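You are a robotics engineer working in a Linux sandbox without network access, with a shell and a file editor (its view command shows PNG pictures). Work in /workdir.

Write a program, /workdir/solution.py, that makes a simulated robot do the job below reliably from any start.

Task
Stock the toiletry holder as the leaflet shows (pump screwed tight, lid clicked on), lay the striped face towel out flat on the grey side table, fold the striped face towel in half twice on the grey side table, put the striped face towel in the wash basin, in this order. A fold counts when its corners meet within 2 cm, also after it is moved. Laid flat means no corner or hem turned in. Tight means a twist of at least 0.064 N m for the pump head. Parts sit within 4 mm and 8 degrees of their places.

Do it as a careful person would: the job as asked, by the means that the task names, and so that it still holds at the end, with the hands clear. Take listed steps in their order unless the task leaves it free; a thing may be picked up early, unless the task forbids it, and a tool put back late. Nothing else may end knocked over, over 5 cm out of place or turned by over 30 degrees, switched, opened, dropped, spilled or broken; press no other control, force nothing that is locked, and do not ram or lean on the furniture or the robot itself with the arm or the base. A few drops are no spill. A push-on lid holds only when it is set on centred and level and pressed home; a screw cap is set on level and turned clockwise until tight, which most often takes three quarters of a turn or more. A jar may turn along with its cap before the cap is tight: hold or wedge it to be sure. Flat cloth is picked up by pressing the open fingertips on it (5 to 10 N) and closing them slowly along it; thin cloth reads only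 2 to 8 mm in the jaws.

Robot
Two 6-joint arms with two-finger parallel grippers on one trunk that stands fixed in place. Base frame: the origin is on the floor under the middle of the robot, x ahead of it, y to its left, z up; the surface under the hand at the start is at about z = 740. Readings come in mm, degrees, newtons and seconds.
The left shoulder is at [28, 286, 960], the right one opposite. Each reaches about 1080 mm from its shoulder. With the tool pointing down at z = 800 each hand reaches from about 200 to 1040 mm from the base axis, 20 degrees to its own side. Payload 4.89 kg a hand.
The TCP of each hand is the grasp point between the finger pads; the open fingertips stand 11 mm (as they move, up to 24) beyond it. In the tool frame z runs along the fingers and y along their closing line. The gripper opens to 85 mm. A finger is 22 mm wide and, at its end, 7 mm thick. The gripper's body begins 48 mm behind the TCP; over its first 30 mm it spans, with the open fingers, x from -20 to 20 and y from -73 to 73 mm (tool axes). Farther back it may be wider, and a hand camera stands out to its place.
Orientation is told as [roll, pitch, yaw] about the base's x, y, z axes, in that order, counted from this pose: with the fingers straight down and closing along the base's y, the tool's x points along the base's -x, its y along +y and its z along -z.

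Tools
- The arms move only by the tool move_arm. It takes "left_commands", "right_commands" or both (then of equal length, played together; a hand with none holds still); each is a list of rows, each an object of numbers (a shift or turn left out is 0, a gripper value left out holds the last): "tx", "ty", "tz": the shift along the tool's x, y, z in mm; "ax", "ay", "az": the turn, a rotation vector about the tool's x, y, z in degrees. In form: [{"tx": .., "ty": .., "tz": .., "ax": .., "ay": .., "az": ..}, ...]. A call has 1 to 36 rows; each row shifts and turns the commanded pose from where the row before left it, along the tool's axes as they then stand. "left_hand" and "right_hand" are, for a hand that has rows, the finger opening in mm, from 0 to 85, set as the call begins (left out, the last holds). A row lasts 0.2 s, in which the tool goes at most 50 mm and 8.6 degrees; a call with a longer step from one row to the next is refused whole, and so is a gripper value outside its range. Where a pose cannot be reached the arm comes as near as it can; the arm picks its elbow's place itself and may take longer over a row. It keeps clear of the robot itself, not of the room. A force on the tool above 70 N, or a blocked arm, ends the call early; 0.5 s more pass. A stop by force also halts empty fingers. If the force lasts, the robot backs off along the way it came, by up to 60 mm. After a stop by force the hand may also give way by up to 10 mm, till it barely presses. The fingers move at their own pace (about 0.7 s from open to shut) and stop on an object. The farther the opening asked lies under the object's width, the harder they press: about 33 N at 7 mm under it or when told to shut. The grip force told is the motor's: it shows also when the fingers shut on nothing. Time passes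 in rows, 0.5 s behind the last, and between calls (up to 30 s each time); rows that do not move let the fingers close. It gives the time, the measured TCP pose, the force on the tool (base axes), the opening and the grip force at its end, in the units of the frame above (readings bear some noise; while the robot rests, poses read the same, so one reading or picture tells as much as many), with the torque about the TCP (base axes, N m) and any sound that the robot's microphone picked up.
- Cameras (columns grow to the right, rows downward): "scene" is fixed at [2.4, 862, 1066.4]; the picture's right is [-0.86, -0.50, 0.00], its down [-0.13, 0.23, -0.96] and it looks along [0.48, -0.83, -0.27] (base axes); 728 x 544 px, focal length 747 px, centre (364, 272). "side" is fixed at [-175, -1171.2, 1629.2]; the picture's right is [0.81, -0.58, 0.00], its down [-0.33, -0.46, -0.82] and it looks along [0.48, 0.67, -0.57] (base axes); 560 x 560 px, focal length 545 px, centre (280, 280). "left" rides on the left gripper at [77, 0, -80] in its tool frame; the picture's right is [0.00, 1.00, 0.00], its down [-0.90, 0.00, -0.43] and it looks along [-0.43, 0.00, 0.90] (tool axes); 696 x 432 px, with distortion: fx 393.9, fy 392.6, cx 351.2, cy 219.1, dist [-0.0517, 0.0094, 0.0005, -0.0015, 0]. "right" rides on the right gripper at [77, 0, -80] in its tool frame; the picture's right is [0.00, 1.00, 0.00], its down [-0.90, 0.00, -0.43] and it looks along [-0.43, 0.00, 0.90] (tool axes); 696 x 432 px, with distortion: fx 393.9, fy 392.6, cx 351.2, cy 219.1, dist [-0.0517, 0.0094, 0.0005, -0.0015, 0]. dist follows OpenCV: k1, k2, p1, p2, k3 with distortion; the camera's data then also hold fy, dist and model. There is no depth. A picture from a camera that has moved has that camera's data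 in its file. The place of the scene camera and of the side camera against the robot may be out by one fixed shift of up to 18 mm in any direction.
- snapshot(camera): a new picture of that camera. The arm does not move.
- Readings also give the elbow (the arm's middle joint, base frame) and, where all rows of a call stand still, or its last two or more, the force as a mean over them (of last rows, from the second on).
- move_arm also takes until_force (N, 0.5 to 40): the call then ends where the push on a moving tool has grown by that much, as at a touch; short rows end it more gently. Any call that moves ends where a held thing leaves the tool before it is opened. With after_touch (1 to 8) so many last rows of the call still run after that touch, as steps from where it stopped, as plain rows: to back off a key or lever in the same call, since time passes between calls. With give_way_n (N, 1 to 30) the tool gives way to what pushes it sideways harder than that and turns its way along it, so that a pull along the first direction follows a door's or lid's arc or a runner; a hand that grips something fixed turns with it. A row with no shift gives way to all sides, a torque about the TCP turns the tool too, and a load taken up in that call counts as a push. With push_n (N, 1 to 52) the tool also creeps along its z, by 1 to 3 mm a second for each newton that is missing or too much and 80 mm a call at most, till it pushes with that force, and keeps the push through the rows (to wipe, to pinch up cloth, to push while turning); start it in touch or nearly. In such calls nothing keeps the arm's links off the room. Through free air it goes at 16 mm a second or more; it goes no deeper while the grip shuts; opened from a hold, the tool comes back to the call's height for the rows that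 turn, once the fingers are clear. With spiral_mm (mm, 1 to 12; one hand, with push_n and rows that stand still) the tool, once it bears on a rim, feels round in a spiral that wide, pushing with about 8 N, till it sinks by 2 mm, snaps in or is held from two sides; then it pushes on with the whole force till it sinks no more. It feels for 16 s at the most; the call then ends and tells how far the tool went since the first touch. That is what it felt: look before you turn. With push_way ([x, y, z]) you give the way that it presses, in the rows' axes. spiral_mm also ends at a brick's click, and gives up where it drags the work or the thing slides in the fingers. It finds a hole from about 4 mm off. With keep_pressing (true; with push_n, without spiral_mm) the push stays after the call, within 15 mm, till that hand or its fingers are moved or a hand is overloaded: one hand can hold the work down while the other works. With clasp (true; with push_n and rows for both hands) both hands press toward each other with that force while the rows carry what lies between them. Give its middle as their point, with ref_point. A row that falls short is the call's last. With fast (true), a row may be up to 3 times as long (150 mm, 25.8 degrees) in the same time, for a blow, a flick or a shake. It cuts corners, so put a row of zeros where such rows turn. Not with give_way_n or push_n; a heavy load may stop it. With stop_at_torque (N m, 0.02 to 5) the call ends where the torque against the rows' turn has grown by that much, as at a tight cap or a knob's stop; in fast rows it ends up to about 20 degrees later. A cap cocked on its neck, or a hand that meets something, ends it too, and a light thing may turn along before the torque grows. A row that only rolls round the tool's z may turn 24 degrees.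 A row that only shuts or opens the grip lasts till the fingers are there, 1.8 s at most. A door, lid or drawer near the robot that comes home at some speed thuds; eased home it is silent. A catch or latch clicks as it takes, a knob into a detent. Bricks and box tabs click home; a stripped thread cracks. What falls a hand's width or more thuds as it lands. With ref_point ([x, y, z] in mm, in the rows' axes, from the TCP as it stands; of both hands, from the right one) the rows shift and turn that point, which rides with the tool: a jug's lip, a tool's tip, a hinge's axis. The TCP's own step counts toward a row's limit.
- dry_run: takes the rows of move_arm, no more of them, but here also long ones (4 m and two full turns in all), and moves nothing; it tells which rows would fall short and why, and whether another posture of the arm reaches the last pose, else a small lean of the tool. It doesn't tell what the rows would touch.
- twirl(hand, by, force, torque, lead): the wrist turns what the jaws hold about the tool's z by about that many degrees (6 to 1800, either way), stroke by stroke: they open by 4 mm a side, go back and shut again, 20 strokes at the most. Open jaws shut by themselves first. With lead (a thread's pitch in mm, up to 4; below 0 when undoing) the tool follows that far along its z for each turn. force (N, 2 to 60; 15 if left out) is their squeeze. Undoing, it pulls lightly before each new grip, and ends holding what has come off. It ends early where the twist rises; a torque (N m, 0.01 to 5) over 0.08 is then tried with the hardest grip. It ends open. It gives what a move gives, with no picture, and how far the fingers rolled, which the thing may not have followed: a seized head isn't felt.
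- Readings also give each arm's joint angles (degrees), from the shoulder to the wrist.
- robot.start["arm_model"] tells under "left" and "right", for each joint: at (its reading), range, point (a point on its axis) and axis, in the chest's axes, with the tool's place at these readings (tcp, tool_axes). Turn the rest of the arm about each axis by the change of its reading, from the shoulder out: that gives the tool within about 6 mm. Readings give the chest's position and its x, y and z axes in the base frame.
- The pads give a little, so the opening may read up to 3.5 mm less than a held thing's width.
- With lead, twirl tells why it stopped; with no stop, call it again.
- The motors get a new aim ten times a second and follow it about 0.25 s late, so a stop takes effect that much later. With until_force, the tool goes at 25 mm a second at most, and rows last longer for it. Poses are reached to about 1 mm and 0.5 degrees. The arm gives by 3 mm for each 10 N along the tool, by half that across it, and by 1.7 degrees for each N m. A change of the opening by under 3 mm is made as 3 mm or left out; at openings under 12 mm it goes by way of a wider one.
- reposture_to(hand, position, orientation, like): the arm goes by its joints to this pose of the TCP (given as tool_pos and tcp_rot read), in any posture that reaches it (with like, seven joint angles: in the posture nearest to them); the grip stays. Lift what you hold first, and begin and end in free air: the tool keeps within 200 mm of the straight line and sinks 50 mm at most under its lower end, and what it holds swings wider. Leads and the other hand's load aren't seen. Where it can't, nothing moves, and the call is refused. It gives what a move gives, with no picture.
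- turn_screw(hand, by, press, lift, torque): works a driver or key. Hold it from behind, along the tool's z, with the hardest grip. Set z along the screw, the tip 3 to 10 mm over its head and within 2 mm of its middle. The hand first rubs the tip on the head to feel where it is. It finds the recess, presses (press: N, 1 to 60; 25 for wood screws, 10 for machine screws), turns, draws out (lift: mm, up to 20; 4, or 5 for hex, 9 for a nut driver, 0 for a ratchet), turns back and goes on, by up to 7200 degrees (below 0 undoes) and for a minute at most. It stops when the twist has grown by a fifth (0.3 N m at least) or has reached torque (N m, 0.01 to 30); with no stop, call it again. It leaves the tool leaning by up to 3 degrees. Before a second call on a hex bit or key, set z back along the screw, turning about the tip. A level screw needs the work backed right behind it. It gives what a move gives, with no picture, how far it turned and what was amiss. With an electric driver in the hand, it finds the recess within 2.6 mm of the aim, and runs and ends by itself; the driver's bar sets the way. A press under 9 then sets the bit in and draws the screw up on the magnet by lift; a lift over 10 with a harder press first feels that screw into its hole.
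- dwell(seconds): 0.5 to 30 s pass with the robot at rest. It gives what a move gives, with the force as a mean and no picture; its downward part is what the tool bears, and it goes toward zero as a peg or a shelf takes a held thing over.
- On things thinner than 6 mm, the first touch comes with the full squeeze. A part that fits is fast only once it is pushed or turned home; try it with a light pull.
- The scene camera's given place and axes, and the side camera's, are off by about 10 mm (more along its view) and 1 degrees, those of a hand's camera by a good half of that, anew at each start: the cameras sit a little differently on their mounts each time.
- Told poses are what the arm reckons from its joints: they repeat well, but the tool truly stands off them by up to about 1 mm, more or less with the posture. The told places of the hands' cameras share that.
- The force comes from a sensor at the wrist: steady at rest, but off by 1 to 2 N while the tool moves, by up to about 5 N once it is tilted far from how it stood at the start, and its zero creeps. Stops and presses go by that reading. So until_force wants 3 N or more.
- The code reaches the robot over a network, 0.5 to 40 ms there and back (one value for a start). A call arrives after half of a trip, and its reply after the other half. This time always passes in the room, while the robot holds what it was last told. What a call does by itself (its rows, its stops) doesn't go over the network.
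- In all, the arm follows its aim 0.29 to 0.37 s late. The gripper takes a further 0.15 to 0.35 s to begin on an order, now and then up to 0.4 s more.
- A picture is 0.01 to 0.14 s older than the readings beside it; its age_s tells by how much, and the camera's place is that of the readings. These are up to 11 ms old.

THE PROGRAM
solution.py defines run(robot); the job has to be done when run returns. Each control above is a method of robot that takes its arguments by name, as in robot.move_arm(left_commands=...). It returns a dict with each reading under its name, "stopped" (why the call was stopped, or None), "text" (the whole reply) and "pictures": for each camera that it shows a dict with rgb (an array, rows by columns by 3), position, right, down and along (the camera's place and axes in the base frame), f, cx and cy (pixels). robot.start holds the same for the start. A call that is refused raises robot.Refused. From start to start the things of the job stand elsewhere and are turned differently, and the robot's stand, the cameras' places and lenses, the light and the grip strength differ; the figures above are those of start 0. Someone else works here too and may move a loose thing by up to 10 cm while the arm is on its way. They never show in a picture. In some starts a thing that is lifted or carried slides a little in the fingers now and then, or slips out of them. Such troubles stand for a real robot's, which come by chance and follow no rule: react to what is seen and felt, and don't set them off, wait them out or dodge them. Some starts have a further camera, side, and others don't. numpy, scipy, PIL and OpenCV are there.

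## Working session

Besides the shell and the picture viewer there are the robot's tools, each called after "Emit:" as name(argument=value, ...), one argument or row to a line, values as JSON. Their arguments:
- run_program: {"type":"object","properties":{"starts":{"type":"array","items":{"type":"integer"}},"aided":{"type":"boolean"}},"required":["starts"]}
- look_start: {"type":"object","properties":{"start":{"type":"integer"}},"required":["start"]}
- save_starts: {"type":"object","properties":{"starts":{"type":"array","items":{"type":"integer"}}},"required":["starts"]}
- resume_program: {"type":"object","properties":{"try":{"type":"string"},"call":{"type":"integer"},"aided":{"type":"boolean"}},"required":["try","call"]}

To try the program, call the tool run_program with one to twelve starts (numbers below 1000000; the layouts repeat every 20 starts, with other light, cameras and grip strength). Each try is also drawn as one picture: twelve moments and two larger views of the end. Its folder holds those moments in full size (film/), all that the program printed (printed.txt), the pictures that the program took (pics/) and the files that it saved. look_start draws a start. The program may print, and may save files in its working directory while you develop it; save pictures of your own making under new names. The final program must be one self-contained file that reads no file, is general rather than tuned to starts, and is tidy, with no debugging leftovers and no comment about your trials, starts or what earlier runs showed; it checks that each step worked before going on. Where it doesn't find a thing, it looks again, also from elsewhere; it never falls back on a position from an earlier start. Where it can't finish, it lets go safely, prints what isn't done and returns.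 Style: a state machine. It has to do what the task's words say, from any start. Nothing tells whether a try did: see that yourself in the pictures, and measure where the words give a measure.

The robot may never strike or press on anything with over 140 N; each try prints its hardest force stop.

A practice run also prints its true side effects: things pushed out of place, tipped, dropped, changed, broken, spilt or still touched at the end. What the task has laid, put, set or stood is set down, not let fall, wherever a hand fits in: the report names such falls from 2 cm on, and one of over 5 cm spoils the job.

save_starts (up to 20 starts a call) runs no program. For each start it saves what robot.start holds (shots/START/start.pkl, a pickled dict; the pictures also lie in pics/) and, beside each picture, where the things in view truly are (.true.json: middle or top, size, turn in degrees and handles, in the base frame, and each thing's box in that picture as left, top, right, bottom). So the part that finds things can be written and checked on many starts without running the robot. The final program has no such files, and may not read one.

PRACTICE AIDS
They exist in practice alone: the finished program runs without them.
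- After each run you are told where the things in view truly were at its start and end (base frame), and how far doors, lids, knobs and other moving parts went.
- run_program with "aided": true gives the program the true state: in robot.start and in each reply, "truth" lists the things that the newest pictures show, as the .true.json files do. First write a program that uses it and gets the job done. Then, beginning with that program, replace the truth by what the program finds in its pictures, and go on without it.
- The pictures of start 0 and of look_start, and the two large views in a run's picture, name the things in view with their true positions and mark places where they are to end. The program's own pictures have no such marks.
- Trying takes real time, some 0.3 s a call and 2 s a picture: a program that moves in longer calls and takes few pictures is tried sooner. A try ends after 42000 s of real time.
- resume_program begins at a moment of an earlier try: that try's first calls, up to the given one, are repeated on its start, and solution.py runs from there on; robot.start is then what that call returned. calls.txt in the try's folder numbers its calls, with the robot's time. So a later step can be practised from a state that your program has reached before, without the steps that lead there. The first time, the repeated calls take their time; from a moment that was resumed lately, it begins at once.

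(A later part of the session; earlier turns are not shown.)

View /workdir/v/m043a.png

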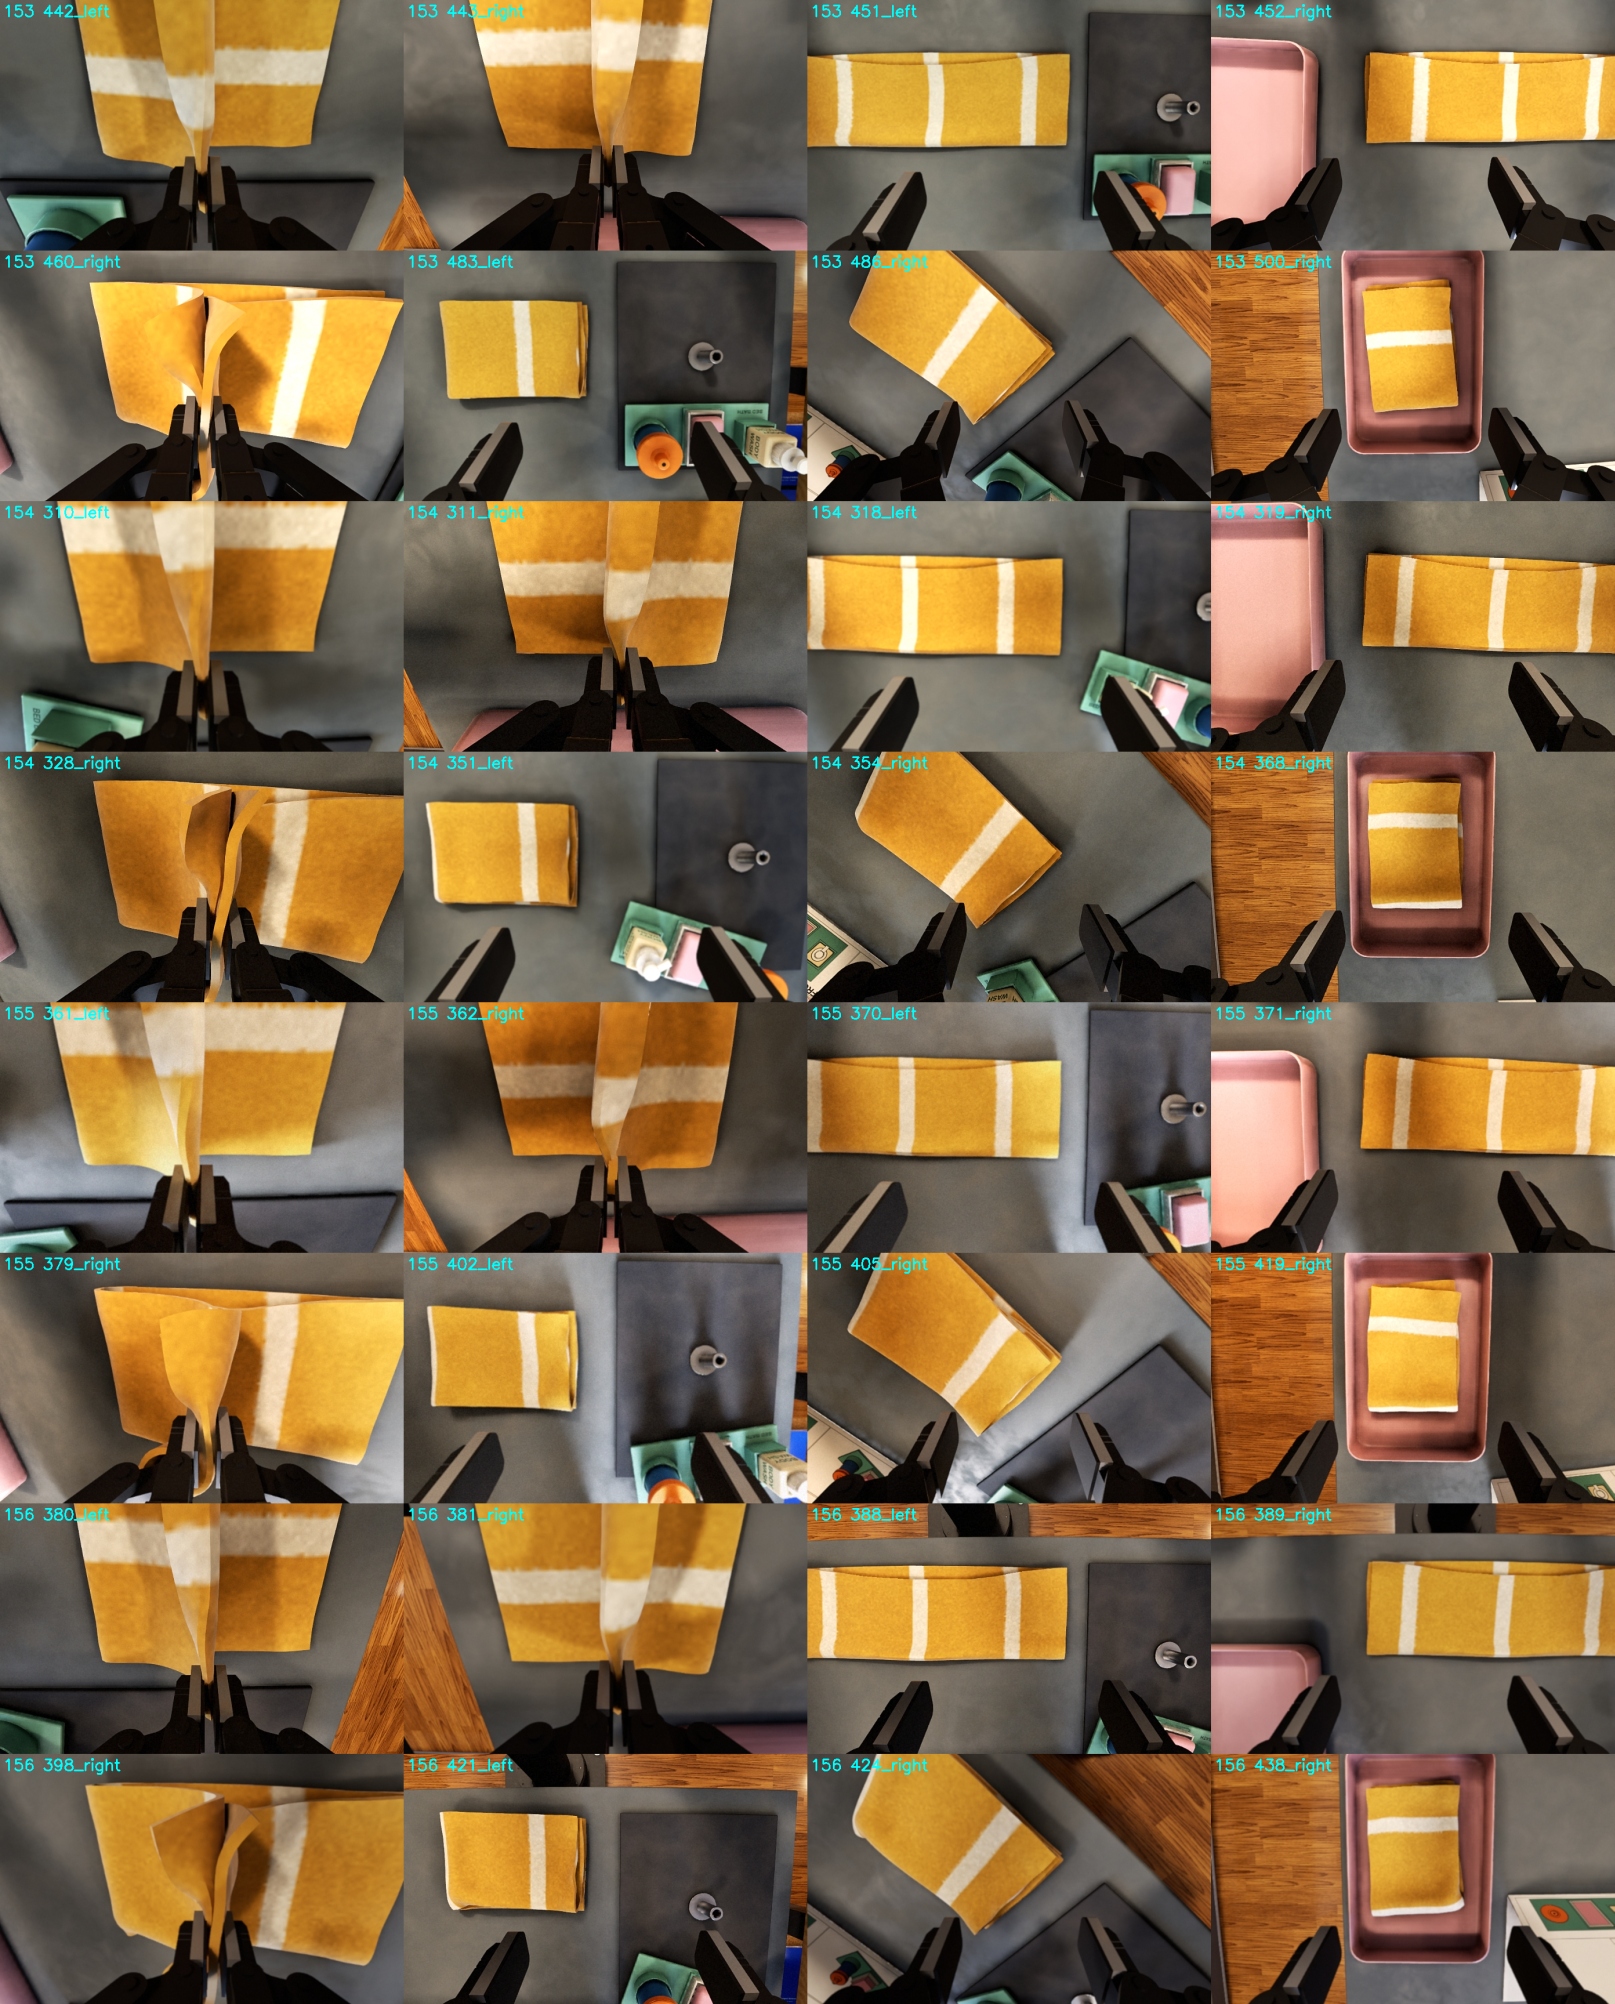

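```bash
cd /workdir; cat > t92.py <<'E'
import sys,glob,cv2,numpy as np
num=lambda f:int(f.split('/')[-1].split('_')[0])
rows=[]
for run in sorted(glob.glob(f'runs/{sys.argv[1]}_*')):
    F=sorted(glob.glob(run+'/pics/*.png'),key=num);ims=[]
    for k in (-19,-18,-13,-5,-1):
        f=F[k];im=cv2.imread(f);cv2.putText(im,run[-3:]+' '+f.split('/')[-1][:-4],(5,28),0,1,(255,255,0),2);ims.append(im)
    rows.append(np.hstack(ims))
for i in (0,1): cv2.imwrite(f'v/flat{i}.png',cv2.resize(np.vstack(rows[6*i:6*i+6]),None,fx=.56,fy=.56,interpolation=cv2.INTER_AREA))
E
python3 t92.py 043
```

```text
(no output)
```

View /workdir/v/flat0.png

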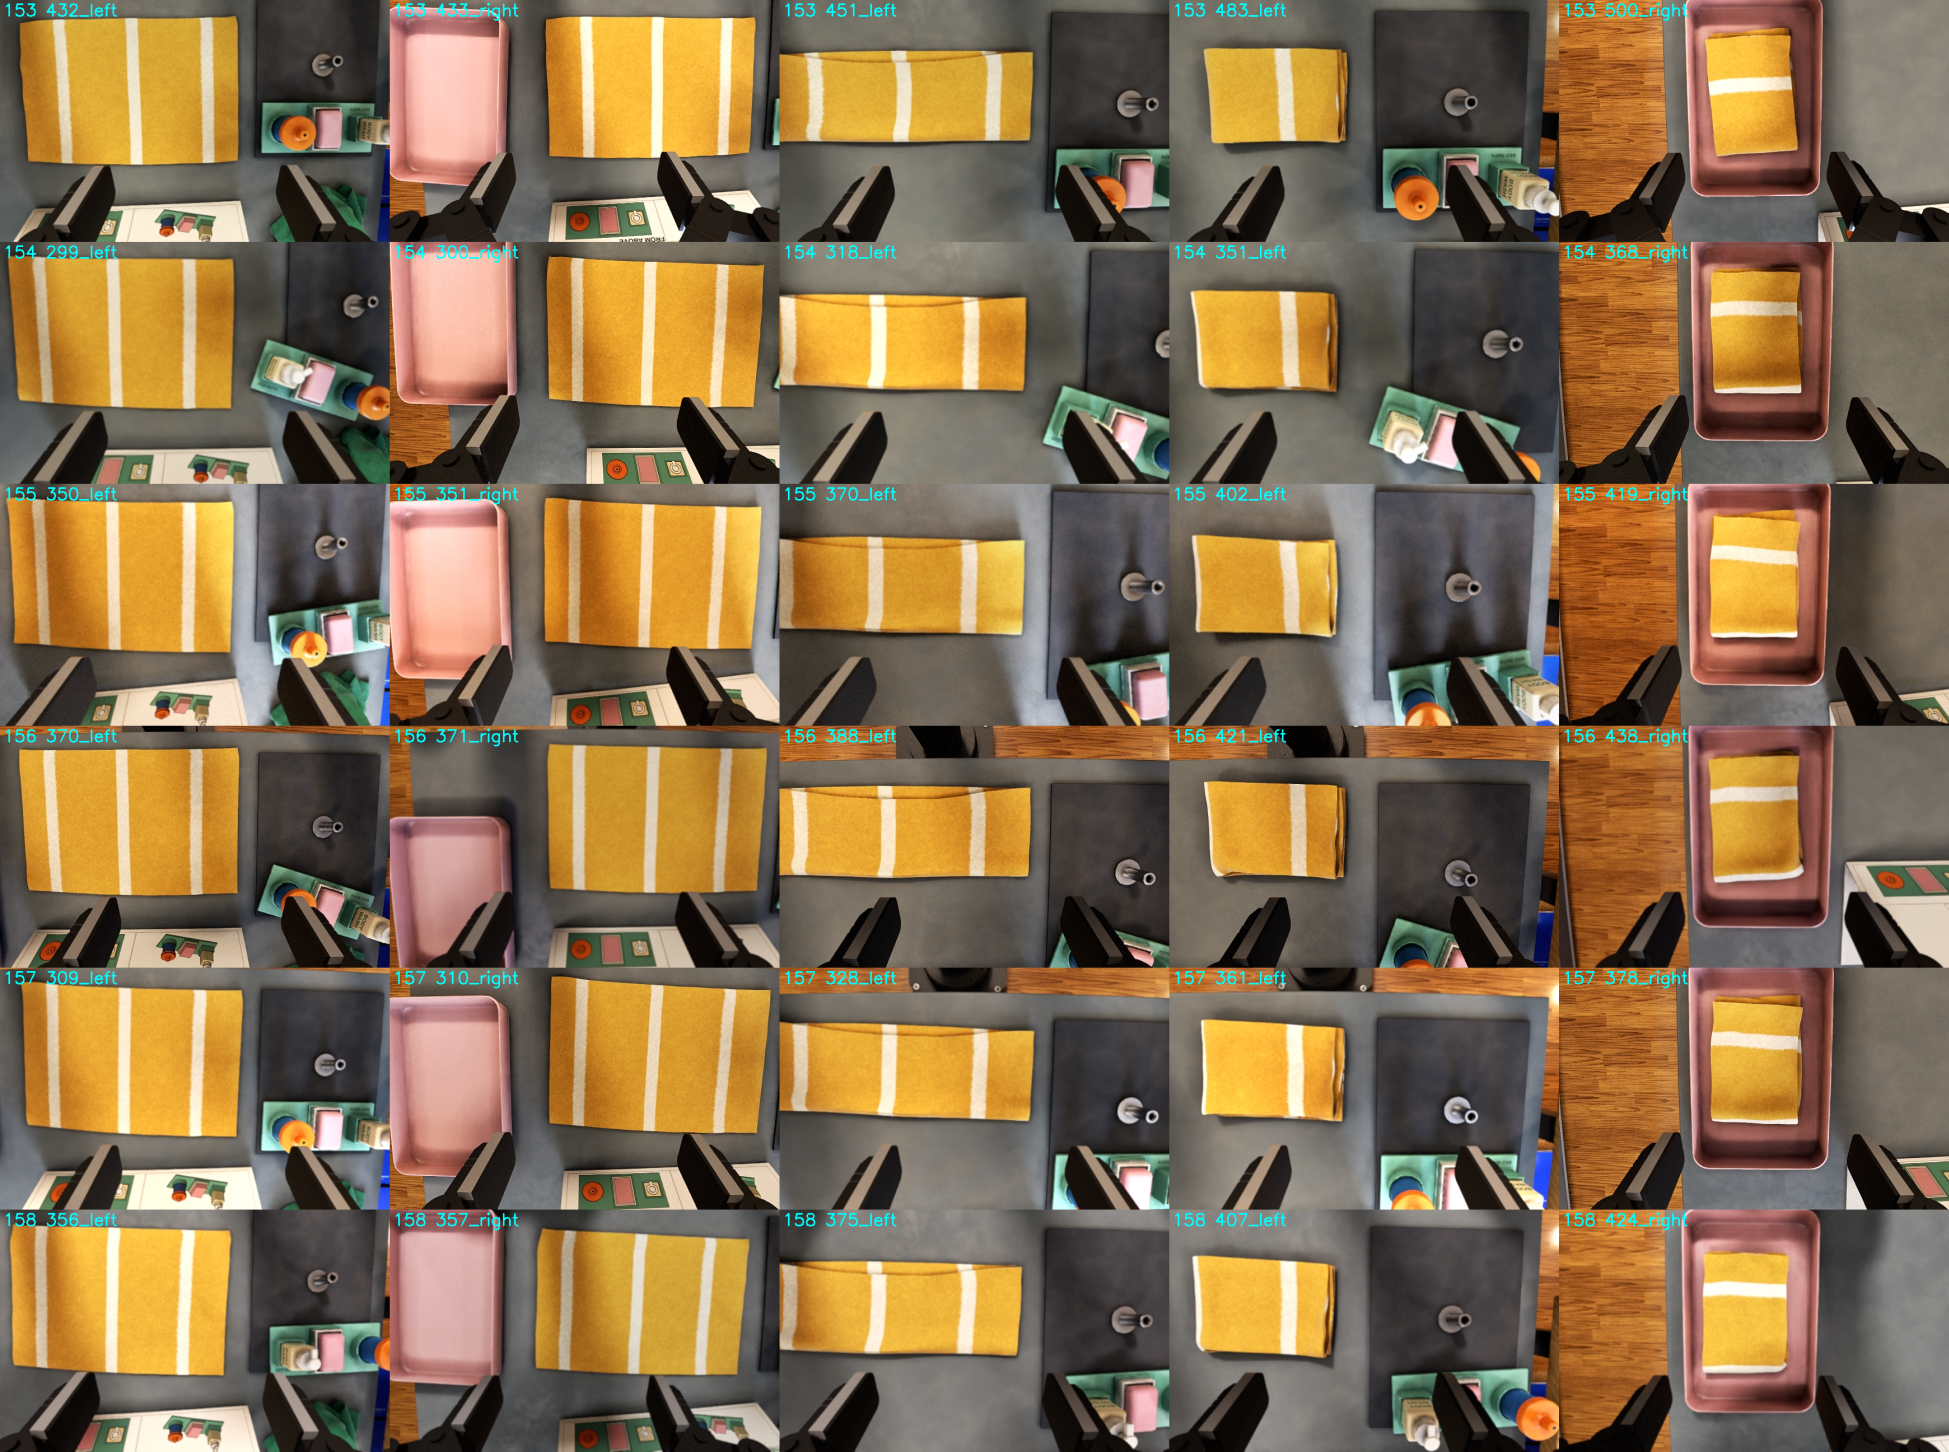

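View /workdir/v/flat1.png

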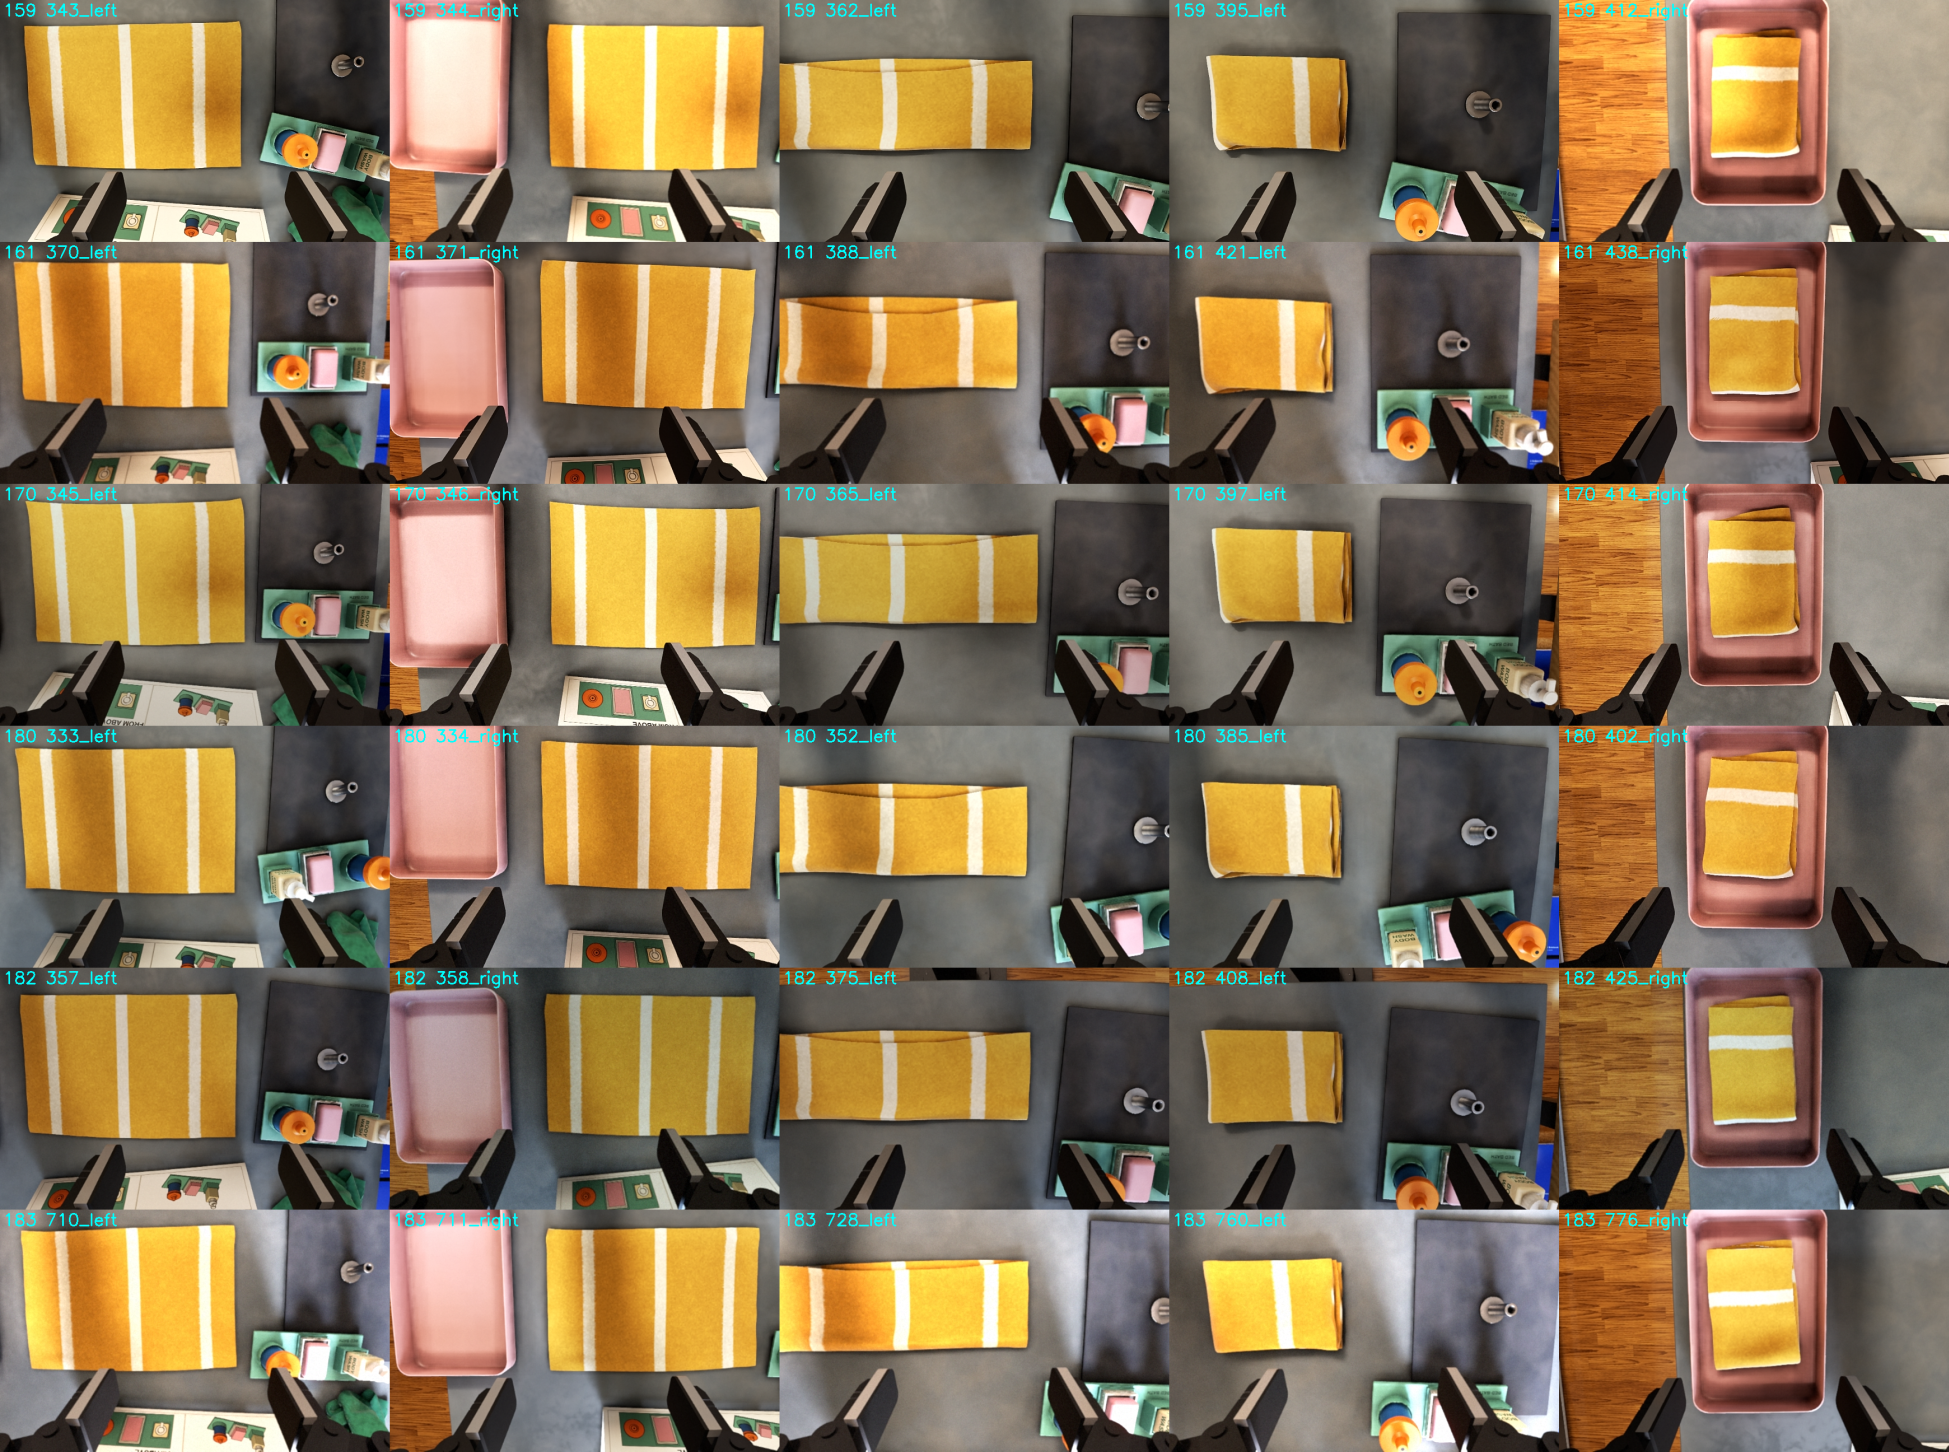

